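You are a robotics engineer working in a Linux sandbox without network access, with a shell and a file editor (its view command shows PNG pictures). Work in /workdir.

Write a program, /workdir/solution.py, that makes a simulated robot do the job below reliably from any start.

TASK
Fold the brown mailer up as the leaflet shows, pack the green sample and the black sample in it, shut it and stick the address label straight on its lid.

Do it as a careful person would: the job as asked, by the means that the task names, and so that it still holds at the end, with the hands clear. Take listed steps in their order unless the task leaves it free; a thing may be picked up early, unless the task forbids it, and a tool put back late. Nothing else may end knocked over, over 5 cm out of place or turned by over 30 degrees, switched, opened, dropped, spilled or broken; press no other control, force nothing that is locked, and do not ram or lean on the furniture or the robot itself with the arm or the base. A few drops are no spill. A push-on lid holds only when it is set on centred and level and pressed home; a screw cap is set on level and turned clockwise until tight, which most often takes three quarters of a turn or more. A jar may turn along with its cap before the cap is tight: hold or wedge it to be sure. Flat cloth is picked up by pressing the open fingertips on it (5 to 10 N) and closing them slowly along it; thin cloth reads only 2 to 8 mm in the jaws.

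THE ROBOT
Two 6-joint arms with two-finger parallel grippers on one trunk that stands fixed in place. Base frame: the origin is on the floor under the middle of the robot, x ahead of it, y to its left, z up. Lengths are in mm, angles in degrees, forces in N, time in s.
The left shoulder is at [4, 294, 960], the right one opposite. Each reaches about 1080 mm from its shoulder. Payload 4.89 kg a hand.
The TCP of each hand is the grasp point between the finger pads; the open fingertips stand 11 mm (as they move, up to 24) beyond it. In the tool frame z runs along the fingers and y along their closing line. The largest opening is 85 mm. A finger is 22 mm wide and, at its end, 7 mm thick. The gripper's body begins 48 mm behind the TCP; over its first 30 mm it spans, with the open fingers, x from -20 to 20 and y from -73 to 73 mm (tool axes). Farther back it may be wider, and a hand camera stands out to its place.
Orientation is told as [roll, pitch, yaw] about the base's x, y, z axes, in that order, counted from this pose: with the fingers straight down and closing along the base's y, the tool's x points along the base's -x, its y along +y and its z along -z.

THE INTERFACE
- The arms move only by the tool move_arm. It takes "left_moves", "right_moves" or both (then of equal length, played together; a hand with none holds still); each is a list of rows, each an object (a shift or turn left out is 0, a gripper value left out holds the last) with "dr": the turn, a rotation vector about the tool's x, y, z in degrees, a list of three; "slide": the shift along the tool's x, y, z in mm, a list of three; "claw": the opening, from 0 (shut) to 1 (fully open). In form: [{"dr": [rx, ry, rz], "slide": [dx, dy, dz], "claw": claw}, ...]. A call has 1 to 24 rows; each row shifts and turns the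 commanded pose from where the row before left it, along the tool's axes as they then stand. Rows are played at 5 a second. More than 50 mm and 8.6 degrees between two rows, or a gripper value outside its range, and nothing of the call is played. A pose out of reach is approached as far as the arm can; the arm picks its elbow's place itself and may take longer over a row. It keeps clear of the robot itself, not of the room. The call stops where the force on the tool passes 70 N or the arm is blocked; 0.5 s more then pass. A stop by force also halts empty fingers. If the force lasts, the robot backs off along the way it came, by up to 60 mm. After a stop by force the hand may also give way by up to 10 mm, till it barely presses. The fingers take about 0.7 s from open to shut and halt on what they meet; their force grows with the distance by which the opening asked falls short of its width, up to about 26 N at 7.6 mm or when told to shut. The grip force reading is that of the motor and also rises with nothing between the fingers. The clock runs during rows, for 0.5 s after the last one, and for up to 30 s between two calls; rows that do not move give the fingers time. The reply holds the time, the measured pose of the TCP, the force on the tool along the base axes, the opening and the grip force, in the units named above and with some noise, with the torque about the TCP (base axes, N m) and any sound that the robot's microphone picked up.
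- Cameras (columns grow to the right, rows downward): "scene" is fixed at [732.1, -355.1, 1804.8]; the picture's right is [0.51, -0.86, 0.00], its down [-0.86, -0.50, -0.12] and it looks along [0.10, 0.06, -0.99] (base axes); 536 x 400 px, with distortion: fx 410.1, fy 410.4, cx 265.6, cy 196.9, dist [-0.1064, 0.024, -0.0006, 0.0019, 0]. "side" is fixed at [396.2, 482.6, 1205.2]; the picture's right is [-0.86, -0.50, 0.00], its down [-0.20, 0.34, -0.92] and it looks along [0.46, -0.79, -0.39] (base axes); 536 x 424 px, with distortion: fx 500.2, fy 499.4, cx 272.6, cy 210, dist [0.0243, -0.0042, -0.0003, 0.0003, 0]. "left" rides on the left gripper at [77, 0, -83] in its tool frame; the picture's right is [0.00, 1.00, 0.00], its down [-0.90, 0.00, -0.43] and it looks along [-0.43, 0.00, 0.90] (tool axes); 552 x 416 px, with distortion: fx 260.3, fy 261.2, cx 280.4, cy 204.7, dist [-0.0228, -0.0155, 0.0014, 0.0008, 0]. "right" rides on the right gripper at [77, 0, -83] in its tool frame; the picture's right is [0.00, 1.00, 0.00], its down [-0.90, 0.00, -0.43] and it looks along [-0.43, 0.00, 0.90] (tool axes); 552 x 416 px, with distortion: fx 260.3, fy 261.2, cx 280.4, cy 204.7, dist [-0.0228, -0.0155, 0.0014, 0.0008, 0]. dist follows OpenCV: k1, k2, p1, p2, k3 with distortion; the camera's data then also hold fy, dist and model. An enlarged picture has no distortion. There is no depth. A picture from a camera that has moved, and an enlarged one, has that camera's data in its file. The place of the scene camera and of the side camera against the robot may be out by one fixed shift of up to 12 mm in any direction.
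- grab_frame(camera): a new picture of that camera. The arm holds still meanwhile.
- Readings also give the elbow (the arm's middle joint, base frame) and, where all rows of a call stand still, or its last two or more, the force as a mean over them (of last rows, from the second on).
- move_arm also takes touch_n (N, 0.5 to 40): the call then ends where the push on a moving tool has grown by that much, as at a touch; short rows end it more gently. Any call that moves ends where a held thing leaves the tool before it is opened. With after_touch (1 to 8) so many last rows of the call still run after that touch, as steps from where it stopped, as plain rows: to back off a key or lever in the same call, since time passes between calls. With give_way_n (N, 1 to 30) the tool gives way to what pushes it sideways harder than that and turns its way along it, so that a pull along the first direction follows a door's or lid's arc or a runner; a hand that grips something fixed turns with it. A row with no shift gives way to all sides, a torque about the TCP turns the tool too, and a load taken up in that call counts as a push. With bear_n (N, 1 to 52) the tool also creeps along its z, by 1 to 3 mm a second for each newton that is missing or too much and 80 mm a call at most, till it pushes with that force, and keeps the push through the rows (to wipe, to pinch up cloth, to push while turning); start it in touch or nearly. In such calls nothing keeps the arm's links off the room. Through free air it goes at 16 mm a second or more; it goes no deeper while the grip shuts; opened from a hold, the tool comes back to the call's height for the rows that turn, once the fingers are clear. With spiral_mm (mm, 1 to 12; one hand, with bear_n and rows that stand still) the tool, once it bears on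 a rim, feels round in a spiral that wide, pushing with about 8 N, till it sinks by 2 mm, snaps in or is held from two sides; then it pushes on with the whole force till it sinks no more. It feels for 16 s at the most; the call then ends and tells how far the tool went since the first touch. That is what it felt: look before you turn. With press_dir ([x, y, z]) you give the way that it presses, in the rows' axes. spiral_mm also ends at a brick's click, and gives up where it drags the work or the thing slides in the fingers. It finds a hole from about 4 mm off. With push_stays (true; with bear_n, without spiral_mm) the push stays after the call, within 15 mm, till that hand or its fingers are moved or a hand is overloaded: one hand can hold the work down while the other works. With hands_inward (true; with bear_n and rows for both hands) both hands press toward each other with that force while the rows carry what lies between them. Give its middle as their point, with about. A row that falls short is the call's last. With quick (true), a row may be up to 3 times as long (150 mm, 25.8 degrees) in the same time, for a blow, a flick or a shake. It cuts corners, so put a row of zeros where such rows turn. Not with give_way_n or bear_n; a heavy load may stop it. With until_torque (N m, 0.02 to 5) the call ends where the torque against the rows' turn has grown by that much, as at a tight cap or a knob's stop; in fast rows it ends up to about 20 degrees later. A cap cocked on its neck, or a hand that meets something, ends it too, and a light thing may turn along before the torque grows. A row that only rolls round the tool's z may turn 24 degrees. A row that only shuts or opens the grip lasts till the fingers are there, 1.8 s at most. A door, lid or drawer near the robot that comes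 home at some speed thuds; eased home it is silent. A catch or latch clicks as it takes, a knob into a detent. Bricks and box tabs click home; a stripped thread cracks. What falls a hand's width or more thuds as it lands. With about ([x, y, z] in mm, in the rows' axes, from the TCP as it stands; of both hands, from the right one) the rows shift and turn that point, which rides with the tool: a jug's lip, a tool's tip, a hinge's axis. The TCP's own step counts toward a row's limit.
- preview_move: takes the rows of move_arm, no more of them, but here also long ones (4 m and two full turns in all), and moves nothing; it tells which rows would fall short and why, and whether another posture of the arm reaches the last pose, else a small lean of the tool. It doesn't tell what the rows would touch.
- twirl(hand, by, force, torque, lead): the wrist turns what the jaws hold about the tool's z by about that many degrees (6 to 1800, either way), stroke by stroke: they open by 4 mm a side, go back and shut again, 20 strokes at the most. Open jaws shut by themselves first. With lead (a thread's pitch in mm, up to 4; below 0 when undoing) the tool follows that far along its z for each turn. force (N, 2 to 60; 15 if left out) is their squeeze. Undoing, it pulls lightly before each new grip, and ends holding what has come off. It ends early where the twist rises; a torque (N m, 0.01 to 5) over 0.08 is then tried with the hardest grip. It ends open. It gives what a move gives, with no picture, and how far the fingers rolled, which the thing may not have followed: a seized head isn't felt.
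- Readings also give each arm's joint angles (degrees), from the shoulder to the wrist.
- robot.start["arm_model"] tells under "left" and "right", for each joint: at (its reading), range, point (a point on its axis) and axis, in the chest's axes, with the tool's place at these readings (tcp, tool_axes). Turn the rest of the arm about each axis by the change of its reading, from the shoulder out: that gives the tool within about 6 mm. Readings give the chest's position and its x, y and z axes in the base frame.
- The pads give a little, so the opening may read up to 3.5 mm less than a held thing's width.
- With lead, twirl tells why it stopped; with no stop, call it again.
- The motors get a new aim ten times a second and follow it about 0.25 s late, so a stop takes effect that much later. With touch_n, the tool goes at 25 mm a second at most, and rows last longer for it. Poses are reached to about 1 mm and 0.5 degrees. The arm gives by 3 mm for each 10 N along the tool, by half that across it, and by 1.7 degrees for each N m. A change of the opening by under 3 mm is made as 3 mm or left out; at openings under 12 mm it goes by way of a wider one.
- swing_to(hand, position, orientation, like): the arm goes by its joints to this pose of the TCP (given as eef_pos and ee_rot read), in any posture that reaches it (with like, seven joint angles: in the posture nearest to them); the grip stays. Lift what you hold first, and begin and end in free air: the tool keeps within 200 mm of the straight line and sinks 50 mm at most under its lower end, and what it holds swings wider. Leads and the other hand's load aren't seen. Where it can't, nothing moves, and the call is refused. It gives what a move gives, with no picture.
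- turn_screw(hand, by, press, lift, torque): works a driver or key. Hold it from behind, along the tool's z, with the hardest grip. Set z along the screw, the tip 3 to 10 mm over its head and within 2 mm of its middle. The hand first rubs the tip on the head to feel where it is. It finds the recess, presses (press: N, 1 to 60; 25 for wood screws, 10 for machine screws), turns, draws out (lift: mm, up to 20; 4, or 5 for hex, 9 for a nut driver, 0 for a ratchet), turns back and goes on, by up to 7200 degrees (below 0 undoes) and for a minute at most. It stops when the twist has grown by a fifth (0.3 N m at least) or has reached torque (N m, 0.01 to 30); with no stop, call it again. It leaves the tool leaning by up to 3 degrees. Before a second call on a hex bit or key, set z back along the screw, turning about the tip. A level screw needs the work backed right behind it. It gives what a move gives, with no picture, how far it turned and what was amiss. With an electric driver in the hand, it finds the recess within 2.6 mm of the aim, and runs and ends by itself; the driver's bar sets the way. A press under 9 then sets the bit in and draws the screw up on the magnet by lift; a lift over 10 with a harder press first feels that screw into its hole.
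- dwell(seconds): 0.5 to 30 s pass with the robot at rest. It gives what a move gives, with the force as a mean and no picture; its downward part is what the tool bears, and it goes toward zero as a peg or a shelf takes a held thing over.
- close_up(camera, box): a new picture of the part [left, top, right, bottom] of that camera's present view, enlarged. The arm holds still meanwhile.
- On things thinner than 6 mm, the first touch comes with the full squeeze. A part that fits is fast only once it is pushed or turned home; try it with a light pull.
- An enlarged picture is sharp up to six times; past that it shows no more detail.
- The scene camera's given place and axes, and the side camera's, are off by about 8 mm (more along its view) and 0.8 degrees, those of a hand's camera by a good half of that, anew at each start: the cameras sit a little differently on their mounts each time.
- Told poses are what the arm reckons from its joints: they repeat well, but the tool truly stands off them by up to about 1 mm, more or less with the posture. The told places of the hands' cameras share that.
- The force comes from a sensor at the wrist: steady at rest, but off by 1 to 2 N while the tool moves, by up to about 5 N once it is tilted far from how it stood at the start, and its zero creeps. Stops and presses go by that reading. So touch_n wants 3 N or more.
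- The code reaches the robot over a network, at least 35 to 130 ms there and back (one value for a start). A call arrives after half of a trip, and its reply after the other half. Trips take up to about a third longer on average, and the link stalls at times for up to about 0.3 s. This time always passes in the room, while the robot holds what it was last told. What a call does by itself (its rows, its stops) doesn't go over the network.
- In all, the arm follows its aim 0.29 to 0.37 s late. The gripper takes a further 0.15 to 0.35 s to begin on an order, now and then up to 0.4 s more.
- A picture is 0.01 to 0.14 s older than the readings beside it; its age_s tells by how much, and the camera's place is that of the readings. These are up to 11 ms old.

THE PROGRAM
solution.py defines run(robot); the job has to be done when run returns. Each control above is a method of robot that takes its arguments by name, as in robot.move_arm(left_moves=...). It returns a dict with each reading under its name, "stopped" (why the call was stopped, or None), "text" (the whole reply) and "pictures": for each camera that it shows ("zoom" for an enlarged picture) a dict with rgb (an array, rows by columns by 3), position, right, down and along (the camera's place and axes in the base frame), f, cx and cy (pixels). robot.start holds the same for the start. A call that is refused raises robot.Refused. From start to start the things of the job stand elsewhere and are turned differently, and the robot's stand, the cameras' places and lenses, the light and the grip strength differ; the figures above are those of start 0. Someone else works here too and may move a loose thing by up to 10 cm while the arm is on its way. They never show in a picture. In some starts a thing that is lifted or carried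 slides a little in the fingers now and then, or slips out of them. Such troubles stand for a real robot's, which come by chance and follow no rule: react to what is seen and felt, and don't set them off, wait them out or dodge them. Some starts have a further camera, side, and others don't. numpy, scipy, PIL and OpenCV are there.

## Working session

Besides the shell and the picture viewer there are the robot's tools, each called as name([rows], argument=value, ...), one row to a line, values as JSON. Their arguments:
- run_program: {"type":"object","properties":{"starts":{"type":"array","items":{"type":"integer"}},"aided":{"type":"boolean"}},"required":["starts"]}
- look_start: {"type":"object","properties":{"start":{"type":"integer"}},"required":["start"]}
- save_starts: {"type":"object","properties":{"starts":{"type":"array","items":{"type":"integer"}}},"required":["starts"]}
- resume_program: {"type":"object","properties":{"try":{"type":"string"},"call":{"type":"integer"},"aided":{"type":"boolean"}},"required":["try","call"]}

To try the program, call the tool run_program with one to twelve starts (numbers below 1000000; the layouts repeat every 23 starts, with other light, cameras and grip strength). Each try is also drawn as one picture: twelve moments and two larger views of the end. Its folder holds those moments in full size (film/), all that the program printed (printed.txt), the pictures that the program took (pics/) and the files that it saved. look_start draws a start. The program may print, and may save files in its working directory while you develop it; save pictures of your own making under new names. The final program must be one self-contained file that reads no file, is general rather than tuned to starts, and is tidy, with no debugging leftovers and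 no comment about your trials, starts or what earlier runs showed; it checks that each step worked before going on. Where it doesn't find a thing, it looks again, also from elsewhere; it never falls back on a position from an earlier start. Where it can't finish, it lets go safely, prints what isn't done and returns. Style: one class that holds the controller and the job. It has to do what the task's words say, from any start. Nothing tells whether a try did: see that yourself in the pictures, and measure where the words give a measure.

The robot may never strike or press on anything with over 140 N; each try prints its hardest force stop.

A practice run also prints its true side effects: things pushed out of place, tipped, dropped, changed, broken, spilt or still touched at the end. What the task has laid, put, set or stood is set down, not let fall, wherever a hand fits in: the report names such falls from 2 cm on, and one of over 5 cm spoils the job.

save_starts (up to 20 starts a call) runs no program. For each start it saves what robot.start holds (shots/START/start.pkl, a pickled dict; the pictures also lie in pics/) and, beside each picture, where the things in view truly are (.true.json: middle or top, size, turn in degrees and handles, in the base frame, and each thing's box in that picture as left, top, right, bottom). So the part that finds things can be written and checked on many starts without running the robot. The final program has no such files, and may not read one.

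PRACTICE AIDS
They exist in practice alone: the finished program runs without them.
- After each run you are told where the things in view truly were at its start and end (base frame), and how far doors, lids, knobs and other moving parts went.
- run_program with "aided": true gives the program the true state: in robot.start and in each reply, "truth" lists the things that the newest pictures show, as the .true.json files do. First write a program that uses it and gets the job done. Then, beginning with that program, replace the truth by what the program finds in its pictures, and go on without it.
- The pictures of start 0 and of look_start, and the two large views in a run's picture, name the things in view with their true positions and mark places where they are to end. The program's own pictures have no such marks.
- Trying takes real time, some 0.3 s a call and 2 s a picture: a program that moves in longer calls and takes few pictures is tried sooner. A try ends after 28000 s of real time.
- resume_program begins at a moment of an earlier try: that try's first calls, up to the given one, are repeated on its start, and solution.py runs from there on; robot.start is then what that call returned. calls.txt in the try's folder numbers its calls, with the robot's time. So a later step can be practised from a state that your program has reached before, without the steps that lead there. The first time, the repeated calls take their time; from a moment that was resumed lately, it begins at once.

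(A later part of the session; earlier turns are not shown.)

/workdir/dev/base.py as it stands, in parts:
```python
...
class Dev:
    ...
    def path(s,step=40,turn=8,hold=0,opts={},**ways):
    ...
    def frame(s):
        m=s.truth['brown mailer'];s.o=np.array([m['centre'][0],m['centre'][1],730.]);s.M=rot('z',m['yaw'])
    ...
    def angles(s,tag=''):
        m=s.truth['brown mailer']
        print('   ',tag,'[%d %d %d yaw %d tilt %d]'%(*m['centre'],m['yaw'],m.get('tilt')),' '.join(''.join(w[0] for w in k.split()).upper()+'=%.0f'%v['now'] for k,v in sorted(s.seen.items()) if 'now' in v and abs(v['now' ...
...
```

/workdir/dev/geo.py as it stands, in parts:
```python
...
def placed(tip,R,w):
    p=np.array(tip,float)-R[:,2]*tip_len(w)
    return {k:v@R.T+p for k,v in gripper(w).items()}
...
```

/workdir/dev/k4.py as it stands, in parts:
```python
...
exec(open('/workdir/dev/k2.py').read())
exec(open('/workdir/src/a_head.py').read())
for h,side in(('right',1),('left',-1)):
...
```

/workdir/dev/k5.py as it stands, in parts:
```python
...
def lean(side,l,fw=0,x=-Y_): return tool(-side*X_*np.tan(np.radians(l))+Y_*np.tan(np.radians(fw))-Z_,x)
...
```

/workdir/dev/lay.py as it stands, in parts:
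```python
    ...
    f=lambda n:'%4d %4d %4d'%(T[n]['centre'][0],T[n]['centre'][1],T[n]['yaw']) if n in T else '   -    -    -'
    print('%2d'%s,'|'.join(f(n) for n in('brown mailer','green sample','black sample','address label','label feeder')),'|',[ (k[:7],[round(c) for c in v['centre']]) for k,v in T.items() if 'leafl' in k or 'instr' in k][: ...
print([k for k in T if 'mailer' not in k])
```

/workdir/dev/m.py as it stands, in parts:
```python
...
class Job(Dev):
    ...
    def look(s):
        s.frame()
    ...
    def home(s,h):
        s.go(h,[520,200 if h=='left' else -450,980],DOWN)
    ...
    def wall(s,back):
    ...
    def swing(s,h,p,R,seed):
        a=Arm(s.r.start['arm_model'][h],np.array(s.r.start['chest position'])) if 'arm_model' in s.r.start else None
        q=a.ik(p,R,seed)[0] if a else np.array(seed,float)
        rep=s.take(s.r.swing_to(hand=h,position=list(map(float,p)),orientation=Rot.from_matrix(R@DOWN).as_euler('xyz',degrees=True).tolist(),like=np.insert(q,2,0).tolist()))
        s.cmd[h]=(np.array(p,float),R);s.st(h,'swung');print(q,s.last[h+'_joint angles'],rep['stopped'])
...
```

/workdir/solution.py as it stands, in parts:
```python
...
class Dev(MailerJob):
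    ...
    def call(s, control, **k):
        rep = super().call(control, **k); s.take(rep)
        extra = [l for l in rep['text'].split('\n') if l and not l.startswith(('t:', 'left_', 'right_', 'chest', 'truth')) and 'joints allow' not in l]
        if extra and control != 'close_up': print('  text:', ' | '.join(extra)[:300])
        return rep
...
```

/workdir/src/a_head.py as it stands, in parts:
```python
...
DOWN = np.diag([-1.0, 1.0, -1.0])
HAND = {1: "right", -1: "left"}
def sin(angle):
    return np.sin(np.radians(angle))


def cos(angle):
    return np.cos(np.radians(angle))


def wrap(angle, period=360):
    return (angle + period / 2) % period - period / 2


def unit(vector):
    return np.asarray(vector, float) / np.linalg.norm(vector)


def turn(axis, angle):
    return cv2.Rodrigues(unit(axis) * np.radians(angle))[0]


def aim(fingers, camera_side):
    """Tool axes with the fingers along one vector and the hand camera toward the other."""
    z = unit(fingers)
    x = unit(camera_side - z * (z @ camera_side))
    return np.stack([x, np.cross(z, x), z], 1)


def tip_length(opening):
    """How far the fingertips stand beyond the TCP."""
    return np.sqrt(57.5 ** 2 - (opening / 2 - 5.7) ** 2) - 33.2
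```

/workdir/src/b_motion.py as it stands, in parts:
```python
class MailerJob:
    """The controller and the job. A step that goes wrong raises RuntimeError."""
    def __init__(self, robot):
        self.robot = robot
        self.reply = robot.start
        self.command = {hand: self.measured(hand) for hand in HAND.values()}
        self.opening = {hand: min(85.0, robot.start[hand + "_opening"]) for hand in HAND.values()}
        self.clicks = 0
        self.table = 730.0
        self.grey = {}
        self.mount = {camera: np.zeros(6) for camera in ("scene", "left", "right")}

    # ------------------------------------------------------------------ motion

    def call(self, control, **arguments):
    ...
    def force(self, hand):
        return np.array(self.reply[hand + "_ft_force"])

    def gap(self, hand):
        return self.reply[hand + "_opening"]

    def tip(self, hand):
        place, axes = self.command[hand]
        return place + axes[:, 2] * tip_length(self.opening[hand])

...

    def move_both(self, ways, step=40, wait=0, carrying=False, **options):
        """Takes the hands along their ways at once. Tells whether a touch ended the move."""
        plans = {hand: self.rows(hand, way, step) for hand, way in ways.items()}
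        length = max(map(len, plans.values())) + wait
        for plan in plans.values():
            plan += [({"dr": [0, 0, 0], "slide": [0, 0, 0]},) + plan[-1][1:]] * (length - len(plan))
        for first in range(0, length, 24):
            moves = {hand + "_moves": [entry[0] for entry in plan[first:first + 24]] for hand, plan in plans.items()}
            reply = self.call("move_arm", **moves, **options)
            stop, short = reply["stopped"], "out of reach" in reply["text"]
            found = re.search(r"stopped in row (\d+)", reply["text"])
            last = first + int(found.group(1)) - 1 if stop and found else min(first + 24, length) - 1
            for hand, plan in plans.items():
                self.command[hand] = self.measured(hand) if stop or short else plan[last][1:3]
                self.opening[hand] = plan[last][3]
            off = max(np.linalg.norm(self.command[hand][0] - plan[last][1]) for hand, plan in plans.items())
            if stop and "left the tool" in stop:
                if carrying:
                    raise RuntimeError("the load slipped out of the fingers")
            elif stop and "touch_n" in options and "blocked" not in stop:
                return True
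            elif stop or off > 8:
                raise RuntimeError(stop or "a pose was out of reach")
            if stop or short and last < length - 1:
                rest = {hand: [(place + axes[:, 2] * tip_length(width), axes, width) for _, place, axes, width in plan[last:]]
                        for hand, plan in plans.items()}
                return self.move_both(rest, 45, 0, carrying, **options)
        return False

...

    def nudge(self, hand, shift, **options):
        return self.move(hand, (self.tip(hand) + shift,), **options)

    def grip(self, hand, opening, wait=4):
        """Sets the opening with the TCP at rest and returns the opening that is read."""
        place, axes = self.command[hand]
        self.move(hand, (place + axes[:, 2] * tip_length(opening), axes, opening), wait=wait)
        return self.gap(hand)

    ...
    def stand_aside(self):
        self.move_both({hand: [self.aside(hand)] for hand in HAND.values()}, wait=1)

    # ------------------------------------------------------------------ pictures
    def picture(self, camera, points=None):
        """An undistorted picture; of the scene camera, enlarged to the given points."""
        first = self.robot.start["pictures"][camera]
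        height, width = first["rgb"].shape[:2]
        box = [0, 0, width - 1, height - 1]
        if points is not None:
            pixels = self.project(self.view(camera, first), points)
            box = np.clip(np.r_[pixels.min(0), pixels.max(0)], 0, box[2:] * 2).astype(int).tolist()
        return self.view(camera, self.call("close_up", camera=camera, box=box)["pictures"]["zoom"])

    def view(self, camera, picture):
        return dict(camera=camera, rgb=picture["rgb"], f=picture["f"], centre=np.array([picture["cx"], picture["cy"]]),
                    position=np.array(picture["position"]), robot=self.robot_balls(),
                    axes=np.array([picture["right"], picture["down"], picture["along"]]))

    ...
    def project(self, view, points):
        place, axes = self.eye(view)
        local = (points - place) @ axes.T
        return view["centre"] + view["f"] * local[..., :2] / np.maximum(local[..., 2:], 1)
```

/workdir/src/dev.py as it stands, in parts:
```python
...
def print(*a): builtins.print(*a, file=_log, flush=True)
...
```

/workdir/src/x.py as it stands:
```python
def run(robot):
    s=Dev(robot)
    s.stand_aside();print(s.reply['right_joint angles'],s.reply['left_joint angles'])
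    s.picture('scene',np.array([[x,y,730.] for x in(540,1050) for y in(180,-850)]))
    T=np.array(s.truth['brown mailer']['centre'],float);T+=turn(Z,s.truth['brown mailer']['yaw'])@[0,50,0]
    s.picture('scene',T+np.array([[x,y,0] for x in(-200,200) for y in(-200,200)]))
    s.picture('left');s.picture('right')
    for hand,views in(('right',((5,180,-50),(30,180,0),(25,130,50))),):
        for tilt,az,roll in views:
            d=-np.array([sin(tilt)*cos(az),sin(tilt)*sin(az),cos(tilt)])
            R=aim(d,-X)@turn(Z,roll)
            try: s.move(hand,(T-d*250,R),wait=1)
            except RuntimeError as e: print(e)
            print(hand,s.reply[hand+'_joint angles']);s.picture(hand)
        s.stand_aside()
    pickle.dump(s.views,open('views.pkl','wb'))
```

```bash
cd /workdir; cat > src/a2_model.py <<'E'

def strip(half, near, far):
    return [(-half, near), (half, near), (half, far), (-half, far)]


def die_cut():
    """The blank: for each panel its parent, the point and axis of its hinge, and its outline."""
    tuck = [(68.5, 180.1), (68.5, 216), (64, 227), (55, 233), (45, 234.5)]
    ear = [(79.9, 45), (118, 45), (118, 83.5), (94, 98.7), (79.9, 99)]
    wing = [(72, 104), (91, 108), (108, 120), (122.7, 137), (122.7, 157), (72, 175)]
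    panels = {
        "floor": (None, None, None, strip(83.3, -41.5, 41.5)),
        "front wall": ("floor", -41.5 * Y, -X, strip(79.9, -100.7, -41.5)),
        "back wall": ("floor", 41.5 * Y, X, strip(79.9, 41.5, 100.6)),
        "lid": ("back wall", 100.6 * Y, X, strip(73, 100.6, 180.1)),
        "tuck flap": ("lid", 180.1 * Y, X, tuck + [(-u, v) for u, v in tuck[::-1]]),
    }
    for side, name in HAND.items():
        for panel, parent, hinge, outline in (
                ("front ear", "front wall", 79.9, [(u, -v) for u, v in ear]),
                ("back ear", "back wall", 79.9, ear),
                ("lid wing", "lid", 72, wing),
                ("outer wall", "floor", 83.3, [(83.3, -43.2), (142.4, -43.2), (142.4, 43.2), (83.3, 43.2)]),
                ("wall top", name + " outer wall", 142.4, [(142.4, -40), (149.1, -40), (149.1, 40), (142.4, 40)]),
                ("inner wall", name + " wall top", 149.1, [(149.1, -39.2), (207, -36.2), (207, 36.2), (149.1, 39.2)])):
            panels[f"{name} {panel}"] = (parent, side * hinge * X, -side * Y, [(side * u, v) for u, v in outline])
    return panels


def slab(length, width):
    return {"floor": (None, None, None, strip(length / 2, -width / 2, width / 2))}


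def rim(outline):
    """A convex outline's corners; and points along it with the direction there and the way outward."""
    corners = np.c_[np.array(outline, float), np.zeros(len(outline))]
    points = []
    for a, b in zip(corners, np.roll(corners, -1, 0)):
        along = unit(b - a)
        outward = np.cross(along, Z) * np.sign(np.cross(along, Z) @ (a - corners.mean(0)))
        count = int(np.linalg.norm(b - a) / 5)
        points += [(a + (b - a) * (i + 1) / (count + 1), along, outward) for i in range(count)]
    return corners, np.array(points)


SAMPLES = ("green sample", "black sample")
PANELS = {"mailer": die_cut(), "label": slab(85, 40), **{kind: slab(80, 54) for kind in SAMPLES}}
THICKNESS = {"mailer": 2.9, "label": 0.2, **{kind: 17.0 for kind in SAMPLES}}
RIMS = {kind: {name: rim(panel[3]) for name, panel in panels.items()} for kind, panels in PANELS.items()}
HINGES = list(PANELS["mailer"])[1:]
POSE = {"x": 15, "y": 15, "yaw": 5}
FEEDER_HEIGHT = 75.7
WORK_Y = -150

E
cat > src/c_vision.py <<'E'

    @staticmethod
    def read(image, pixels, outside=0.0):
        pixels = pixels.astype(np.float32)
        return cv2.remap(image, pixels[..., 0], pixels[..., 1], cv2.INTER_LINEAR, borderValue=(outside,) * 4)

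    def clear(self, view, points):
        """Which points lie within the picture and are not hidden by the robot."""
        place, axes = self.eye(view)
        pixels, rays = self.project(view, points), points - place
        seen = ((pixels > 3) & (pixels < np.array(view["rgb"].shape[1::-1]) - 4)).all(-1) & (rays @ axes[2] > 20)
        length = np.linalg.norm(rays, axis=-1, keepdims=True)
        balls = view["robot"][np.linalg.norm(view["robot"][:, :3] - place, axis=1) > view["robot"][:, 3] + 15]
        centres, radii = balls[:, :3] - place, balls[:, 3]
        ahead = rays / length @ centres.T
        return seen & ~((ahead > 0) & (ahead < length + radii) & ((centres ** 2).sum(1) - ahead ** 2 < radii ** 2)).any(-1)

    def grid(self, xs, ys, height=0.0):
        return np.stack([*np.meshgrid(xs, ys, indexing="ij"), np.full((len(xs), len(ys)), self.table + height)], -1)

    def develop(self, view):
        """Adds the picture's warmth (log of red over blue), greenness and lightness, against the table's grey."""
        red, green, blue = cv2.split(np.log(cv2.GaussianBlur(view["rgb"].astype(np.float32), (0, 0), 0.7) + 3))
        tones = cv2.merge([red - blue, green - red, green])
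        if view["camera"] not in self.grey:
            points = self.grid(np.arange(660, 930, 10), np.arange(-700, 120, 10))
            table = self.read(tones, self.project(view, points))[self.clear(view, points)]
            self.grey[view["camera"]] = np.median(table[abs(table[:, 0] - np.percentile(table[:, 0], 30)) < 0.08], 0)
        view["warmth"], view["green"], view["light"] = cv2.split(tones - self.grey[view["camera"]])
        return view

    def tone(self, view, thing):
        """The picture as a likeness, from 0 to 1, to the thing's colour."""
        kind = thing["kind"]
        if kind not in view:
            if kind == "mailer":
                image = view["warmth"] / 0.5
            elif kind == "green sample":
                image = view["green"] / 0.45
            elif kind == "black sample":
                image = (-view["light"] - 2 * np.maximum(view["green"], 0) - np.maximum(view["warmth"], 0)) / 0.9
            else:
                size = int(12 * view["f"] / np.linalg.norm(self.middle(thing) - view["position"])) * 2 + 1
                image = cv2.morphologyEx(view["light"], cv2.MORPH_CLOSE, cv2.getStructuringElement(cv2.MORPH_ELLIPSE, (size, size))) / 0.45
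            view[kind] = np.clip(image, 0, 1)
        return view[kind]

    def presence(self, view, thing):
        return np.clip((self.tone(view, thing) - 0.64) * 5, -1, 1)

    # ------------------------------------------------------------------ shapes
    # A thing is a dict: its kind, x, y, yaw, the height z of its underside and the angles of its hinges.

    def middle(self, thing):
        return np.array([thing["x"], thing["y"], self.table + thing["z"] + THICKNESS[thing["kind"]] / 2])

    def frames(self, thing):
        """The axes and origin of each panel's mid-plane in the base frame."""
        frames = {}
        for name, (parent, point, axis, _) in PANELS[thing["kind"]].items():
            if parent is None:
                frames[name] = turn(Z, thing["yaw"]), self.middle(thing)
            else:
                (axes, origin), fold = frames[parent], turn(axis, thing[name])
                frames[name] = axes @ fold, origin + axes @ (point - fold @ point)
        return frames

    def solids(self, thing):
        """The corners of each panel."""
        rims, half = RIMS[thing["kind"]], THICKNESS[thing["kind"]] / 2 * Z
        return [np.r_[rims[name][0] + half, rims[name][0] - half] @ axes.T + origin
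                for name, (axes, origin) in self.frames(thing).items()]

    def rim_points(self, thing):
        """Points on the panels' rims, with the way along the rim, outward and to the upper face."""
        parts = []
        for name, (axes, origin) in self.frames(thing).items():
            part = RIMS[thing["kind"]][name][1] @ axes.T
            part[:, 0] += origin
            across = np.broadcast_to(axes[:, 2] * THICKNESS[thing["kind"]] / 2, (len(part), 1, 3))
            parts.append(np.concatenate([part, across], 1))
        return np.concatenate(parts)

    @staticmethod
    def paint(polygons, shape):
        mask = np.zeros(shape, np.uint8)
        for polygon in polygons:
            cv2.fillConvexPoly(mask, cv2.convexHull(np.clip(polygon * 16, -1e6, 1e6).astype(np.int32)), 1, shift=4)
        return mask

    def outline(self, view, thing, reach):
        """The rim points on the thing's outline in a picture: their index, face, pixel and outward normal,
        how far along that normal (within reach, in pixels) the picture has an edge, and whether it has one."""
        points, along, outward, across = self.rim_points(thing).transpose(1, 0, 2)
        middle = self.project(view, points)
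        tangent = self.project(view, points + along) - middle
        normals = tangent[:, ::-1] * (1, -1) / (np.linalg.norm(tangent, axis=1, keepdims=True) + 1e-9)
        normals *= np.sign(((self.project(view, points + outward) - middle) * normals).sum(1, keepdims=True))
        face = np.sign(((self.project(view, points + across) - middle) * normals).sum(1, keepdims=True))
        pixels = self.project(view, points + face * across)
        mask = self.paint([self.project(view, solid) * 2 for solid in self.solids(thing)], np.array(view["rgb"].shape[:2]) * 2)
        cover = self.read(mask, 2 * (pixels[:, None] + np.c_[[-2, 1, 2.5, 4, reach / 2 + 4]] * normals[:, None]))
        index = np.flatnonzero((cover[:, 0] > 0) & (cover[:, 1:].max(1) == 0) & self.clear(view, points))
        offsets, fall = self.steps_down(self.tone(view, thing), pixels, normals, reach)
        return index, face[index], pixels[index], normals[index], offsets[index], fall[index] > 0.2

    def steps_down(self, image, pixels, normals, reach):
        """Where an image falls most along each normal within reach, and by how much."""
        offsets = np.arange(-reach - 3, reach + 3.1, 0.5)
        profile = self.read(image, pixels[:, None] + offsets[:, None] * normals[:, None], np.nan)
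        fall = cv2.filter2D(np.nan_to_num(profile), -1, np.float32([[1] * 6 + [0] + [-1] * 6]) / 6)[:, 6:-6]
        best = np.clip((fall * (1 - 0.3 * (offsets[6:-6] / reach) ** 2)).argmax(1), 1, fall.shape[1] - 2)
        before, peak, after = (fall[np.arange(len(best)), best + i] for i in (-1, 0, 1))
        fine = np.clip(0.5 * (after - before) / np.maximum(2 * peak - before - after, 1e-6), -1, 1)
        return (best + fine) / 2 - reach, np.where(np.isnan(profile).any(1), 0, peak)

    def match(self, views, thing, within=2.0):
        """The share of the thing's visible outline that the pictures bear out."""
        edges = [self.outline(view, thing, within + 3)[4:] for view in views]
        return sum((found & (abs(offsets) < within)).sum() for offsets, found in edges) / max(sum(len(e[0]) for e in edges), 1)

    def cover(self, views, thing):
        """The area in which the thing would cover its own colour, less that in which it would cover another."""
        solids, area = self.solids(thing), 0.0
        for view in views:
            mask = self.paint([self.project(view, solid) for solid in solids], view["rgb"].shape[:2])
            scale = (self.middle(thing) - view["position"]) @ view["axes"][2] / view["f"]
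            area += self.presence(view, thing)[mask > 0].sum() * scale ** 2
        return area

    def fit(self, views, thing, spread, mounts=()):
        """Fits the outline to the pictures. Spread gives the free items and how far each may be off;
        mounts names the cameras whose seats on their mounts are fitted too."""
        thing, keys = dict(thing), list(spread)
        sigma = np.r_[list(spread.values()), [8, 8, 8, 0.8, 0.8, 0.8] * len(mounts)]

        def get():
            return np.concatenate([[thing[key] for key in keys], *(self.mount[camera] for camera in mounts)])

        def put(values):
            thing.update(zip(keys, values))
            self.mount.update(zip(mounts, values[len(keys):].reshape(-1, 6)))

        def pixels(edges):
            points = self.rim_points(thing)
            return np.concatenate([self.project(view, points[index, 0] + face * points[index, 3])
                                   for view, (index, face, *_) in zip(views, edges)])

        prior = np.r_[get()[:len(keys)], np.zeros(6 * len(mounts))]
        for reach in (14, 14, 9, 6, 4, 3, 3):
            edges = [self.outline(view, thing, reach) for view in views]
            start, normals, offsets, found = (np.concatenate([edge[i] for edge in edges]) for i in (2, 3, 4, 5))
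            values, slopes = get(), []
            for change in np.eye(len(values)) * 0.05:
                put(values + change)
                slopes.append(((pixels(edges) - start) * normals).sum(1) / 0.05)
            slopes, step = np.array(slopes).T, np.zeros(len(values))
            for scale in (reach, reach / 2, reach / 4, reach / 4):
                weight = found / (1 + ((offsets - slopes @ step) / scale) ** 2) ** 2 / 4
                step = np.linalg.solve(slopes.T * weight @ slopes + np.diag(sigma ** -2),
                                       slopes.T * weight @ offsets + (prior - values) / sigma ** 2)
            put(values + step)
        return thing

    def search(self, view, thing, radius, span):
        """The thing, shifted within radius and turned within span to where it best covers its colour in a picture."""
        cell, half, border = (4, 68, 9) if thing["kind"] == "mailer" else (2, 34, 13)
        steps = cell * np.arange(-half - radius // cell, half + radius // cell + 1)
        points = self.grid(thing["x"] + steps, thing["y"] + steps, thing["z"])
        seen = self.read(self.presence(view, thing), self.project(view, points)) * self.clear(view, points)
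        if thing["kind"] != "mailer":
            seen[points[..., 0] < self.edge - 30] = -1
        eye, best = self.eye(view)[0], (-np.inf,)
        for yaw in thing["yaw"] + np.arange(-span, span + 1, 4):
            shadows = [eye + (solid - eye) * (eye[2] - points[0, 0, 2]) / (eye[2] - solid[:, 2:])
                       for solid in self.solids({**thing, "yaw": yaw})]
            mask = self.paint([((s[:, :2] - (thing["x"], thing["y"])) / cell + half)[:, ::-1] for s in shadows], (2 * half + 1,) * 2)
            ring = cv2.dilate(mask, np.ones((border, border), np.uint8)) - mask
            score = cv2.matchTemplate(seen.astype(np.float32), mask.astype(np.float32) - ring, cv2.TM_CCORR)
            i, j = np.unravel_index(score.argmax(), score.shape)
            best = max(best, (score[i, j], *points[i + half, j + half, :2], yaw))
        return {**thing, "x": best[1], "y": best[2], "yaw": best[3]}

    def front_edge(self, views):
        """The x at which the table's grey begins, before the workplace."""
        xs = np.arange(480.0, 780)
        points, profiles = self.grid(xs, WORK_Y + np.arange(-200, 200, 5)), []
        for view in views:
            pixels = self.project(view, points)
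            blank = self.paint([self.project(view, solid) for solid in self.solids(self.box)], view["rgb"].shape[:2])
            free = self.clear(view, points) & (self.read(cv2.dilate(blank, np.ones((7, 7), np.uint8)), pixels) == 0)
            profiles.append(np.ma.masked_array(np.clip(self.read(view["warmth"], pixels), 0, 0.5), ~free))
        profile = np.ma.median(np.ma.concatenate(profiles, 1), 1).filled(0)
        fall = np.convolve(profile, [-1] * 6 + [0] + [1] * 6, "valid") / 6
        if fall.max() < 0.1:
            raise RuntimeError("the table's edge isn't to be seen")
        return xs[6 + fall.argmax()]
E
python3 - <<'E'
import re
s=open('/workdir/src/b_motion.py').read()
s=s.replace("        self.table = 730.0\n","        self.table, self.edge = 730.0, 0.0\n")
open('/workdir/src/b_motion.py','w').write(s)
E
cat > dev/off.py <<'E'
"""offline harness: J() gives a job object with no robot"""
import pickle,glob,sys,cv2,time,os,json
os.chdir('/workdir');sys.path.insert(0,'/workdir/tmp');from mont import mont
src=''.join(open('/workdir/src/'+f).read() for f in('a_head.py','a2_model.py','b_motion.py','c_vision.py','d_steps.py') if os.path.exists('/workdir/src/'+f))
exec(src)
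np.set_printoptions(precision=1,suppress=True,linewidth=200)
class FakeStart:
    start=pickle.load(open('/workdir/shots/19/start.pkl','rb'))
def J(): return MailerJob(FakeStart)
FLAT={**{n:0. for n in HINGES},'kind':'mailer','x':780.,'y':-300.,'z':0.,'yaw':-90.}
def overlay(j,v,state,k=2,reach=3,im=None):
    if im is None: im=cv2.resize(np.ascontiguousarray(v['rgb'][:,:,::-1]),None,fx=k,fy=k,interpolation=cv2.INTER_CUBIC)
    idx,face,px,n,off,found=j.outline(v,state,reach)
    for p,o,f in zip(px,off,found): cv2.circle(im,tuple(((p+.5)*k*4-2).astype(int)),2*k+1,(0,255,0) if f and abs(o)<1 else (0,255,255) if f else (0,0,255),-1,cv2.LINE_AA,2)
    return im
def tile(ims,cols,out='tmp/a.png'):
    h=max(i.shape[0] for i in ims);w=max(i.shape[1] for i in ims)
    M=np.zeros((-(-len(ims)//cols)*h,cols*w,3),np.uint8)
    for k,im in enumerate(ims): M[k//cols*h:k//cols*h+im.shape[0],k%cols*w:k%cols*w+im.shape[1]]=im
    cv2.imwrite(out,M)
E
cat > dev/t1.py <<'E'
exec(open('/workdir/dev/off.py').read())
ims=[]
for d in sorted(glob.glob('runs/040*')):
    V=pickle.load(open(d+'/views.pkl','rb'));T={}
    for v in V: T.update(v['truth'])
    j=J();V=[j.develop(v) for v in V];t=time.time()
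    s=j.search(V[0],FLAT,300,180);print(d,'search',s['x'],s['y'],s['yaw'],'%.2f'%(time.time()-t),T['brown mailer']['centre'],T['brown mailer']['yaw'])
    s=j.fit([V[1]],s,POSE)
    for i in range(2): s=j.fit(V,s,{**POSE,'z':10},['scene','right','left'])
    print('  cal',np.array([s[k] for k in list(POSE)+['z']]),[j.mount[c] for c in j.mount],[ '%.2f'%j.match([v],s) for v in V],'%.2f'%(time.time()-t))
    j.table+=s['z'];s['z']=0;j.box=s
    print('  edge',j.front_edge(V),[j.front_edge([v]) for v in(V[0],V[2],V[3],V[5])]);j.edge=j.front_edge(V)
    im=overlay(j,V[0],s,1)
    for k,z,y in(('green sample',0,-50),('black sample',0,-50),('label',FEEDER_HEIGHT,-650)):
        t=time.time();a=j.search(V[0],dict(kind=k,x=800,y=y,z=z,yaw=-90),300,90);b=j.fit([V[0]],a,POSE)
        tt=T.get(k,T['address label']);print('  ',k,np.array([a[k] for k in POSE]),np.array([b[k] for k in POSE]),tt['centre'],tt['yaw'],'%.2f %.0f  %.2fs'%(j.match([V[0]],b),j.cover([V[0]],b),time.time()-t), 'light %.2f'%j.read(V[0]['light'],j.project(V[0],j.middle(b)[None,None]))[0,0])
        overlay(j,V[0],b,1,im=im)
    ims.append(im)
tile(ims,2)
E
rm -f tmp/a.png; python3 dev/t1.py
```

```text
runs/040_start27 search 824.0 -392.0 82.0 0.22 [830.0, -401.0, 731.0] 80.0
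  cal [ 830.5 -401.3   80.1   -1.6] [array([-2.7,  4.2, 11.2,  0.4,  0.3, -0.7]), array([ 8.1,  0.6, -4.5,  0.3, -0.2, -0.1]), array([-1.7, -2.6, 10.2,  0.2, -0.5,  0. ])] ['0.98', '0.96', '0.94', '0.92', '0.96', '0.93', '0.90'] 0.73
  edge 648.0 [np.float64(648.0), np.float64(644.0), np.float64(648.0), np.float64(649.0)]
   green sample [838.  86. -96.] [837.7  85.6 -93.5] [839.0, 83.0, 738.0] 87.0 1.00 2960  0.14s light 0.08
   black sample [ 784. -138.  -20.] [ 782.  -137.4  -15.4] [783.0, -138.0, 738.0] -15.0 0.85 3312  0.09s light 0.04
   label [ 848. -678.  -76.] [ 848.6 -678.6  -77.6] [849.0, -677.0, 806.0] -78.0 1.00 2774  0.09s light 0.39
runs/040_start33 search 720.0 -516.0 -102.0 0.15 [718.0, -495.0, 731.0] -103.0
  cal [ 717.8 -495.3 -102.9   -2.3] [array([-3.8, -1.6,  6.4, -0.4,  0.7,  0.3]), array([ 2.7, -3.4, -6.1, -0.1,  0.4, -0.1]), array([-5.7, -0.9, -3.5,  1. , -0.1, -0.2])] ['0.99', '0.97', '0.99', '0.98', '0.99', '0.98', '0.95'] 0.66
  edge 599.0 [np.float64(600.0), np.float64(597.0), np.float64(599.0), np.float64(599.0)]
   green sample [740. -42. -76.] [740.2 -42.6 -78.5] [739.0, -46.0, 738.0] -80.0 1.00 2578  0.11s light 0.12
   black sample [ 754. -188. -116.] [ 753.2 -187.4 -114.1] [752.0, -189.0, 738.0] 66.0 1.00 3144  0.17s light 0.00
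   label [ 854. -662. -116.] [ 854.4 -662.1 -113.2] [855.0, -661.0, 806.0] -113.0 1.00 2916  0.10s light 0.40
runs/040_start36 search 816.0 -408.0 -126.0 0.16 [807.0, -414.0, 732.0] -128.0
  cal [ 807.3 -413.9 -127.7   -1.6] [array([ 2.4, -0.5,  0.8,  0.2, -0.4, -1.2]), array([ 2. , -2.6, -1. ,  0.2,  0.2, -0. ]), array([-2.3,  0.2,  4.3,  0.5, -0.5, -0.3])] ['0.99', '0.96', '1.00', '0.95', '0.99', '0.94', '0.97'] 0.69Traceback (most recent call last):
  File "/workdir/dev/t1.py", line 12, in <module>
    print('  edge',j.front_edge(V),[j.front_edge([v]) for v in(V[0],V[2],V[3],V[5])]);j.edge=j.front_edge(V)
                                    ~~~~~~~~~~~~^^^^^
  File "<string>", line 447, in front_edge
RuntimeError: the table's edge isn't to be seen
```

```bash
cd /workdir; cat > dev/t4.py <<'E'
exec(open('/workdir/dev/off.py').read())
def truth(s):
    T={}
    for c in ['scene','side','left','right']:
        f=f'/workdir/shots/{s}/pics/000_{c}.true.json'
        if os.path.exists(f):
            for t in json.load(open(f))['things']: T[t['name']]=t
    return T
for n in sorted(map(int,os.listdir('shots'))):
    FakeStart.start=st=pickle.load(open(f'shots/{n}/start.pkl','rb'));T=truth(n);j=J();p=dict(st['pictures']['scene'])
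    K=np.array([[p['f'],0,p['cx']],[0,p['f'],p['cy']],[0,0,1]]);p['rgb']=cv2.undistort(p['rgb'],K,np.array(p['dist']))
    v=j.develop(j.view('scene',p));j.edge=590;o='%2d grey %3d'%(n,np.exp(j.grey['scene'][2]))
    for k,nm,z,y,sp in(('mailer','brown mailer',0,-300,180),('green sample',0,0,-50,90),('black sample',0,0,-50,90),('label','address label',FEEDER_HEIGHT,-650,90)):
        a=j.search(v,{**FLAT,'kind':k,'x':800,'y':y,'z':z},300,sp);b=j.fit([v],a,POSE);tt=T[nm or k]
        G=j.middle(b)+np.array([[(u,w,0) for u in range(-30,31,5)] for w in range(-15,16,5)])@turn(Z,b['yaw']).T
        ch={'mailer':'warmth','green sample':'green'}.get(k,'light')
        o+=' | %3.0f %3.0f m%.2f c%.2f t%5.2f v%.1f'%(np.hypot(b['x']-tt['centre'][0],b['y']-tt['centre'][1]),wrap(b['yaw']-tt['yaw'],2*sp),j.match([v],b),j.cover([v],b)/{'mailer':84000,'label':3400}.get(k,4320),np.median(j.read(v[ch],j.project(v,G))),j.clear(v,G).mean())
    print(o)
E
python3 dev/t4.py
```

```text
 0 grey 119 |   8  -0 m0.99 c0.90 t 0.48 v1.0 |  10  -0 m1.00 c0.66 t 0.54 v1.0 |   7   0 m1.00 c0.63 t-0.92 v1.0 |   6  -1 m1.00 c0.90 t 0.50 v1.0
 1 grey 104 |  23   1 m0.98 c0.91 t 0.48 v1.0 |  60   5 m0.00 c-1.19 t-0.00 v0.0 |  30  -1 m1.00 c0.57 t-0.98 v1.0 |  26   1 m1.00 c0.76 t 0.44 v1.0
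 2 grey 112 |  17  -1 m0.98 c0.88 t 0.48 v1.0 |  18  -2 m1.00 c0.54 t 0.53 v1.0 |  18  -1 m1.00 c0.56 t-0.94 v1.0 |  15   1 m1.00 c0.90 t 0.48 v1.0
 3 grey 124 |  14  -0 m0.99 c0.87 t 0.47 v1.0 |  12   3 m1.00 c0.56 t 0.53 v1.0 |  14   1 m1.00 c0.65 t-0.97 v1.0 |  12  -0 m1.00 c0.78 t 0.38 v1.0
 4 grey  95 |   7   1 m0.99 c0.90 t 0.49 v1.0 |   5  -1 m1.00 c0.55 t 0.54 v1.0 |   6  -1 m1.00 c0.55 t-0.94 v1.0 |   8   1 m1.00 c0.74 t 0.36 v1.0
 5 grey 117 |  16  -0 m0.99 c0.87 t 0.48 v1.0 |  21  -1 m1.00 c0.66 t 0.55 v1.0 |  56  51 m0.00 c-0.32 t-0.32 v0.0 |  14   1 m1.00 c0.69 t 0.43 v1.0
 6 grey 103 |  35   0 m0.98 c0.92 t 0.49 v1.0 |  40   1 m1.00 c0.74 t 0.56 v1.0 |  42  -1 m1.00 c0.86 t-1.06 v1.0 |  29   1 m1.00 c0.69 t 0.34 v1.0
 7 grey 105 |  14  -1 m0.98 c0.89 t 0.48 v1.0 |   9  -2 m1.00 c0.61 t 0.55 v1.0 |  13  -1 m1.00 c0.63 t-0.99 v1.0 |  23  -1 m1.00 c0.80 t 0.47 v1.0
 8 grey 124 |  19  -0 m0.99 c0.88 t 0.48 v1.0 |  19   2 m1.00 c0.63 t 0.52 v1.0 |  21   0 m1.00 c0.69 t-0.97 v1.0 |  18   1 m1.00 c0.87 t 0.45 v1.0
 9 grey 131 |   1   0 m0.99 c0.85 t 0.47 v1.0 |   2  -1 m1.00 c0.59 t 0.54 v1.0 |   2   0 m1.00 c0.74 t-0.97 v1.0 |   2  -0 m1.00 c0.85 t 0.45 v1.0
10 grey 118 |  18   1 m0.98 c0.90 t 0.46 v1.0 |  18   4 m1.00 c0.60 t 0.55 v1.0 |  17   2 m1.00 c0.75 t-1.01 v1.0 |  22   1 m1.00 c0.90 t 0.46 v1.0
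11 grey 110 |  13   1 m1.00 c0.89 t 0.48 v1.0 |   8   3 m1.00 c0.61 t 0.50 v1.0 |  13  -1 m1.00 c0.55 t-0.94 v1.0 |  22   0 m1.00 c0.67 t 0.36 v1.0
12 grey 101 |  21  -1 m0.99 c0.89 t 0.49 v1.0 |  25   1 m1.00 c0.58 t 0.54 v1.0 |  22  -1 m1.00 c0.47 t-0.91 v1.0 |  21  -1 m1.00 c0.81 t 0.46 v1.0
13 grey 113 |  11   1 m0.97 c0.90 t 0.48 v1.0 |  20   1 m1.00 c0.65 t 0.55 v1.0 |  14   1 m1.00 c0.74 t-0.99 v1.0 |   9  -0 m1.00 c0.85 t 0.43 v1.0
14 grey  97 |  26  -1 m0.95 c0.78 t 0.48 v1.0 |  23  -1 m1.00 c0.62 t 0.57 v1.0 |  24  -1 m1.00 c0.60 t-0.96 v1.0 | 235  57 m0.54 c0.33 t 0.36 v1.0
15 grey 113 |   4  -0 m0.99 c0.88 t 0.48 v1.0 |   5   1 m1.00 c0.64 t 0.56 v1.0 |   5  -1 m0.98 c0.85 t-1.08 v1.0 |   4  -0 m1.00 c0.77 t 0.40 v1.0
16 grey 110 |   8   0 m0.98 c0.87 t 0.47 v1.0 |   6  -3 m1.00 c0.60 t 0.54 v1.0 |   8   2 m1.00 c0.73 t-1.07 v1.0 |  11   3 m1.00 c0.84 t 0.42 v1.0
17 grey 104 |  10   1 m0.98 c0.85 t 0.48 v1.0 |   4   3 m1.00 c0.60 t 0.52 v1.0 |   2   1 m1.00 c0.76 t-1.06 v1.0 |  18  -1 m1.00 c0.63 t 0.42 v1.0
18 grey 131 |  17  -0 m1.00 c0.68 t 0.46 v0.9 |  21   1 m1.00 c0.40 t 0.49 v1.0 |  19   0 m1.00 c0.61 t-1.00 v1.0 |  15  -0 m1.00 c0.23 t 0.31 v1.0
19 grey  98 |   3  -0 m0.83 c0.98 t 0.49 v1.0 |  16   1 m1.00 c0.66 t 0.55 v1.0 |  15   0 m1.00 c0.73 t-0.98 v1.0 |   4  -0 m1.00 c0.90 t 0.46 v1.0
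20 grey 119 |   5   0 m0.98 c0.73 t 0.47 v1.0 |  12  -2 m1.00 c0.52 t 0.51 v1.0 |   6  -1 m1.00 c0.58 t-0.96 v1.0 |   4   0 m1.00 c0.74 t 0.40 v1.0
21 grey 125 |  15  -0 m0.98 c0.85 t 0.46 v1.0 |  19   2 m1.00 c0.54 t 0.52 v1.0 |  18   0 m1.00 c0.63 t-0.97 v1.0 |  14  -1 m1.00 c0.87 t 0.43 v1.0
22 grey 121 |  11   0 m0.99 c0.87 t 0.47 v1.0 |   6  -1 m1.00 c0.63 t 0.55 v1.0 |   8   1 m1.00 c0.78 t-1.05 v1.0 | 398 -85 m0.76 c0.70 t 0.40 v1.0
```

```bash
cd /workdir; python3 - <<'E'
s=open('/workdir/src/a2_model.py').read()
s=s.replace('''"label": slab(85, 40), **''','''"label": slab(85, 40), "feeder": slab(119, 119), **''').replace('''"label": 0.2, **''','''"label": 0.2, "feeder": 75.0, **''')
open('/workdir/src/a2_model.py','w').write(s)
s=open('/workdir/src/c_vision.py').read()
s=s.replace('''            elif kind == "black sample":
                image = (-view["light"] - 2 * np.maximum(view["green"], 0) - np.maximum(view["warmth"], 0)) / 0.9
''','''            elif kind in ("black sample", "feeder"):
                image = (-view["light"] - 2 * np.maximum(view["green"], 0) - np.maximum(view["warmth"], 0)) / 0.8
''').replace("(size, size))) / 0.45","(size, size))) / 0.35")
s=s.replace('''        cell, half, border = (4, 68, 9) if thing["kind"] == "mailer" else (2, 34, 13)
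''','''        cell, half, border = {"mailer": (4, 68, 9), "feeder": (4, 34, 9)}.get(thing["kind"], (2, 34, 13))
''')
open('/workdir/src/c_vision.py','w').write(s)
s=open('/workdir/dev/t4.py').read()
s=s.replace("        a=j.search(v,{**FLAT,'kind':k,'x':800,'y':y,'z':z},300,sp);","""        if k=='label':
            f=j.search(v,{**FLAT,'kind':'feeder','x':800,'y':y},300,44);o+=' F c%.2f t%.2f'%(j.cover([v],f)/14000,j.read(v['light'],j.project(v,(j.middle(f)+37*Z)[None,None]))[0,0])
            a=j.search(v,{**f,'kind':k,'z':z},80,sp);o+=' d%.0f'%np.hypot(a['x']-f['x'],a['y']-f['y'])
        else: a=j.search(v,{**FLAT,'kind':k,'x':800,'y':y,'z':z},300,sp)
        """)
s=s.replace("    print(o)","    print(o[:12],o[o.index(' F '):])")
open('/workdir/dev/t4.py','w').write(s)
E
python3 dev/t4.py
```

```text
 0 grey 119   F c-0.07 t-0.62 d80 |   6  -0 m1.00 c0.95 t 0.50 v1.0
 1 grey 104   F c0.71 t-0.73 d76 |  26   1 m1.00 c0.85 t 0.44 v1.0
 2 grey 112   F c0.08 t-0.59 d62 |  15   2 m1.00 c0.98 t 0.48 v1.0
 3 grey 124   F c0.70 t-0.76 d74 |  12  -0 m1.00 c0.87 t 0.39 v1.0
 4 grey  95   F c0.49 t-0.71 d69 |   8   1 m1.00 c0.84 t 0.37 v1.0
 5 grey 117   F c0.28 t-0.68 d61 |  14   1 m1.00 c0.75 t 0.43 v1.0
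 6 grey 103   F c0.61 t-0.73 d71 |  29   0 m1.00 c0.80 t 0.34 v1.0
 7 grey 105   F c0.17 t-0.65 d64 |  23  -1 m1.00 c0.87 t 0.48 v1.0
 8 grey 124   F c0.46 t-0.71 d73 |  18   2 m1.00 c0.94 t 0.45 v1.0
 9 grey 131   F c0.40 t-0.72 d71 |   2  -0 m1.00 c0.91 t 0.45 v1.0
10 grey 118   F c0.02 t-0.65 d73 |  22   1 m1.00 c0.95 t 0.46 v1.0
11 grey 110   F c0.76 t-0.75 d71 |  22   0 m1.00 c0.83 t 0.36 v1.0
12 grey 101   F c0.07 t-0.67 d73 |  21  -1 m1.00 c0.90 t 0.46 v1.0
13 grey 113   F c0.27 t-0.69 d74 |   9  -0 m1.00 c0.91 t 0.43 v1.0
14 grey  97   F c0.70 t-0.75 d64 |  30  -1 m1.00 c0.66 t 0.34 v0.6
15 grey 113   F c0.49 t-0.66 d66 |   4  -0 m1.00 c0.89 t 0.40 v1.0
16 grey 110   F c0.31 t-0.67 d70 |  11   2 m1.00 c0.89 t 0.42 v1.0
17 grey 104   F c0.49 t-0.74 d70 |  18  -1 m1.00 c0.71 t 0.42 v1.0
18 grey 131   F c0.43 t-0.67 d69 |  15  -0 m1.00 c0.64 t 0.31 v1.0
19 grey  98   F c0.40 t-0.71 d77 |   4  -1 m1.00 c1.00 t 0.46 v1.0
20 grey 119   F c0.17 t-0.65 d76 |   4  -0 m1.00 c0.88 t 0.40 v1.0
21 grey 125   F c0.09 t-0.68 d72 |  14  -0 m1.00 c0.94 t 0.43 v1.0
22 grey 121   F c0.62 t-0.75 d60 |  17  -0 m1.00 c0.52 t 0.31 v0.7
```

```bash
cd /workdir; python3 - <<'E'
s=open('/workdir/src/c_vision.py').read()
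s=s.replace('''            elif kind in ("black sample", "feeder"):
                image = (-view["light"] - 2 * np.maximum(view["green"], 0) - np.maximum(view["warmth"], 0)) / 0.8
''','''            elif kind in ("black sample", "feeder"):
                image = -view["light"] - 2 * np.maximum(view["green"], 0) - np.maximum(view["warmth"], 0)
                image /= 0.55 if kind == "feeder" else 0.8
''')
open('/workdir/src/c_vision.py','w').write(s)
s=open('/workdir/src/a_head.py').read()
s=s.replace("- 33.2\n","- 33.4\n").replace("import re\n","import itertools\nimport re\n")
s=s.replace('''def tip_length(''','''def lean(side, outward, forward=0, camera_side=-Y):
    """Tool axes with the fingers down, the hand leaning out to one side of the mailer and toward its front."""
    return aim(-side * X * np.tan(np.radians(outward)) + Y * np.tan(np.radians(forward)) - Z, camera_side)


def tip_length(''')
open('/workdir/src/a_head.py','w').write(s)
s=open('/workdir/src/b_motion.py').read()
s=s.replace('''        self.clicks = 0
''','''        self.clicks = 0
        self.loaded = None
''').replace('''("scene", "left", "right")}
''','''("scene", "left", "right")}
        self.shape = dict.fromkeys(HINGES, 0.0)
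        self.box = dict(self.shape, kind="mailer", x=780.0, y=-300.0, z=0.0, yaw=0.0)
''')
s=s.replace('''return self.view(camera, self.call("close_up", camera=camera, box=box)["pictures"]["zoom"])''','''return self.develop(self.view(camera, self.call("close_up", camera=camera, box=box)["pictures"]["zoom"]))''')
s=s.replace('''step=40, wait=0, carrying=False, **options''','''step=40, wait=0, **options''').replace("if carrying:","if self.loaded:").replace("45, 0, carrying, **options","45, 0, **options")
s=s.replace('''                    raise RuntimeError("the load slipped''','''                    self.loaded = None
                    raise RuntimeError("the load slipped''')
s=s.replace('''    def nudge(''','''    def placed(self, thing, *way):
        """A way that is given in a thing's own frame, in the base frame."""
        axes, origin = turn(Z, thing["yaw"]), np.array([thing["x"], thing["y"], self.table + thing["z"]])
        return [(origin + axes @ point[0], axes @ point[1], *point[2:]) for point in way]

    def held_as(self, hand, thing):
        """The hand's fingertip and axes in a thing's own frame."""
        origin, axes = self.placed(thing, (np.zeros(3), np.eye(3)))[0]
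        return axes.T @ (self.tip(hand) - origin), axes.T @ self.command[hand][1]

    def go(self, hand, *way, **options):
        """Moves along a way in the mailer's frame, with whichever long wall is nearer taken as the front."""
        return self.move(hand, *self.placed(dict(self.box, yaw=wrap(self.box["yaw"] + 90, 180) - 90), *way), **options)

    def nudge(''')
s=s.replace('''    @staticmethod
    def aside(''','''    def bear(self, hand, point, axes, force):
        """Holds the mailer down at a point of its frame, with the push straight down."""
        self.go(hand, (point + 8 * Z, axes), wait=2)
        before = self.force(hand)
        self.go(hand, (point - force / 2.4 * Z - 3 * Y, axes), step=6, wait=2)
        push = self.force(hand) - before
        if push[2] < force / 3:
            raise RuntimeError("the fingers found nothing to hold down")
        self.nudge(hand, push * (1, 1, 0) / 3, wait=2)

    @staticmethod
    def aside(''')
s=s.replace('''        self.move_both({hand: [self.aside(hand)] for hand in HAND.values()}, wait=1)
''','''        ways = {hand: [self.aside(hand)] for hand in HAND.values() if np.linalg.norm(self.tip(hand) - self.aside(hand)[0]) > 1}
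        if ways:
            self.move_both(ways, wait=1)

    def let_go(self):
        """Sets down what is carried, frees the fingers and draws both hands back."""
        for hand in HAND.values():
            try:
                if self.loaded == hand:
                    self.nudge(hand, (self.table - self.tip(hand)[2]) * Z, touch_n=6)
                    self.loaded = None
                if self.tip(hand)[2] < self.table + 200:
                    if self.gap(hand) > self.opening[hand] + 1.5:
                        self.grip(hand, min(85, self.gap(hand) + 20))
                    axes = self.command[hand][1]
                    self.nudge(hand, -180 * X if self.tip(hand)[2] < self.table - 8 else -110 * axes[:, 2], step=25)
                    self.nudge(hand, max(self.table + 210 - self.tip(hand)[2], 0) * Z)
            except RuntimeError as trouble:
                print(f"Drawing the {hand} hand back: {trouble}")
        self.loaded = None
        self.stand_aside()
''')
open('/workdir/src/b_motion.py','w').write(s)
E
cat > src/d_steps.py <<'E'

    # ------------------------------------------------------------------ finding things

    def overhead(self, thing, margin):
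        corners = np.concatenate(self.solids(thing))
        return self.picture("scene", np.concatenate([corners + margin * way for way in (X, -X, Y, -Y)]))

    def views(self, thing, margin=40):
        return [self.overhead(thing, margin), self.picture("left"), self.picture("right")]

    def whole_table(self, camera="scene"):
        return self.picture(camera, self.grid([520, 1060], [-880, 240]).reshape(4, 3) if camera == "scene" else None)

    def find(self, guess, radius, span):
        """Looks for a thing about a guess: from above, then with the hands' cameras."""
        self.stand_aside()
        for camera in ("scene", "left", "right", "scene"):
            view = self.whole_table(camera)
            thing = self.fit([view], self.search(view, guess, radius, span), POSE)
            if self.match([view], thing) > 0.75 and self.cover([view], thing) > 500:
                return thing
        raise RuntimeError(f"the {guess['kind']} isn't to be seen")

    def find_sample(self, kind):
        return self.find(dict(kind=kind, x=820, y=-80, z=0, yaw=0), 320, 90)

    def find_label(self):
        feeder = self.find(dict(kind="feeder", x=860, y=-650, z=0, yaw=0), 280, 44)
        label = self.find(dict(feeder, kind="label", z=FEEDER_HEIGHT), 80, 90)
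        if turn(Z, label["yaw"])[:, 1] @ (self.middle(feeder) - self.middle(label)) < 0:
            label["yaw"] += 180
        return label

    def settle(self, views, box, doubts):
        """Fits the mailer. Doubts gives hinges that may stand anywhere from their last angle to a new one."""
        choices = [dict(zip(doubts, angles)) for angles in itertools.product(
            *(np.linspace(self.shape[name], angle, 7 if len(doubts) < 3 else 3) for name, angle in doubts.items()))]
        for spread in (POSE, {**POSE, **{name: 10 if name in doubts or "lid" in name else 4 for name in HINGES}}):
            box = max(({**box, **angles} for angles in choices), key=lambda choice: self.cover(views, choice) + sum(choice[name] for name in doubts))
            box = self.fit(views, box, spread)
        return box

    def locate(self, doubts=()):
        """Finds the mailer's place and the angles of its hinges, with the hands aside."""
        self.stand_aside()
        doubts, guess = dict(doubts), {**self.box, **self.shape}
        views = self.views({**guess, **doubts})
        box = self.settle(views, guess, doubts)
        if self.match(views, box) < 0.7:
            views[0] = self.whole_table()
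            span = 180 if self.shape["front wall"] < 45 else 44
            found = [self.search(views[0], {**guess, **angles}, 400, span) for angles in ({}, doubts)]
            box = max([box] + [self.settle(views, choice, doubts) for choice in found], key=lambda choice: self.cover(views, choice))
            views[0] = self.overhead(box, 40)
            box = self.settle(views, {**box, **self.shape}, doubts)
            if self.match(views, box) < 0.45:
                raise RuntimeError("the mailer isn't to be made out")
        self.box = box

    def confirm(self):
        """With a hand about to touch the mailer, checks that it still lies where it was seen."""
        views = self.views(self.box)
        seen = self.fit(views, self.box, POSE)
        if self.match(views, seen) < 0.45 or np.linalg.norm(self.middle(seen) - self.middle(self.box)) > 8:
            raise RuntimeError("the mailer has been moved")

    def calibrate(self, *sides):
        """Looks at the flat blank from several ways to find how the cameras sit, and where the table ends."""
        views = self.views(self.box)
        target = self.placed(self.box, (40 * Y, DOWN))[0][0]
        for side in sides:
            for tilt, bearing, roll in ((5, 180, -50), (30, 180, 0), (25, 145, 50)):
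                toward = -np.array([sin(tilt) * cos(bearing), side * sin(tilt) * sin(bearing), cos(tilt)])
                self.move(HAND[side], (target - 250 * toward, aim(toward, -X) @ turn(Z, side * roll)), wait=1)
                views.append(self.picture(HAND[side]))
            self.stand_aside()
        before = dict(self.mount)
        for _ in range(2):
            self.box = self.fit(views, self.box, {**POSE, "back wall": 1, "lid": 1}, list(self.mount))
        if min(self.match([view], self.box) for view in views) < 0.7:
            self.mount = before
            raise RuntimeError("the pictures of the blank don't agree")
        self.edge = self.front_edge(views[1:])

    # ------------------------------------------------------------------ trying and checking

    def attempt(self, name, action, done, look):
        """Acts and looks until a step is done."""
        for _ in range(5):
            if done():
                return
            try:
                action()
            except RuntimeError as trouble:
                print(f"{name}: {trouble}")
                self.let_go()
            look()
        if not done():
            raise RuntimeError(f"{name} failed")

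    def insist(self, name, action):
        """Repeats an action that checks itself until it goes through."""
        outcome = []
        self.attempt(name, lambda: outcome.append(action()), lambda: outcome, lambda: None)

    def fold(self, action, angles, slack):
        """Acts until the hinges are seen to stand at their angles, or at most slack short of them."""
        self.attempt("Folding the " + " and ".join(angles), action,
                     lambda: all(self.box[name] > angle - slack for name, angle in angles.items()), lambda: self.locate(angles))
        self.shape.update(angles)

    # ------------------------------------------------------------------ moving the mailer

    def bring(self, depth, yaw, slack):
        """Brings the middle of the mailer's floor to the workplace, a depth behind the table's edge."""
        def there():
            return (abs(self.box["x"] - self.edge - depth) < slack and abs(self.box["y"] - WORK_Y) < 30
                    and abs(wrap(self.box["yaw"] - yaw)) < min(slack, 7))

        move = self.steer if self.shape["front wall"] < 45 else self.slide
        self.attempt("Moving the mailer", lambda: move(self.edge + depth, yaw), there, self.locate)

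    def steer(self, x, yaw):
        """Slides the blank with the open fingers astride an inner wall. They don't squeeze it: they take it
        along only while they turn it, so it is turned all the way."""
        box = dict(self.box)
        bearing = wrap(box["yaw"] - 70, 180) + 70
        side = 1 if abs(wrap(bearing - box["yaw"])) < 90 else -1
        goal, offset, axes = wrap(yaw + 90 - 90 * side), box["yaw"] - bearing, aim(-Z, -side * X)

        def astride(u, z, opening, twist=0):
            return (side * u, 0, z), turn(Z, twist) @ axes, opening

        def sweep(grasp, start, end):
            count = int(max(abs(end[2] - start[2]) / 5, np.hypot(end[0] - start[0], end[1] - start[1]) / 12)) + 2
            poses = [dict(box, x=pose[0], y=pose[1], yaw=pose[2] + offset) for pose in np.linspace(start, end, count)]
            self.box = poses[-1]
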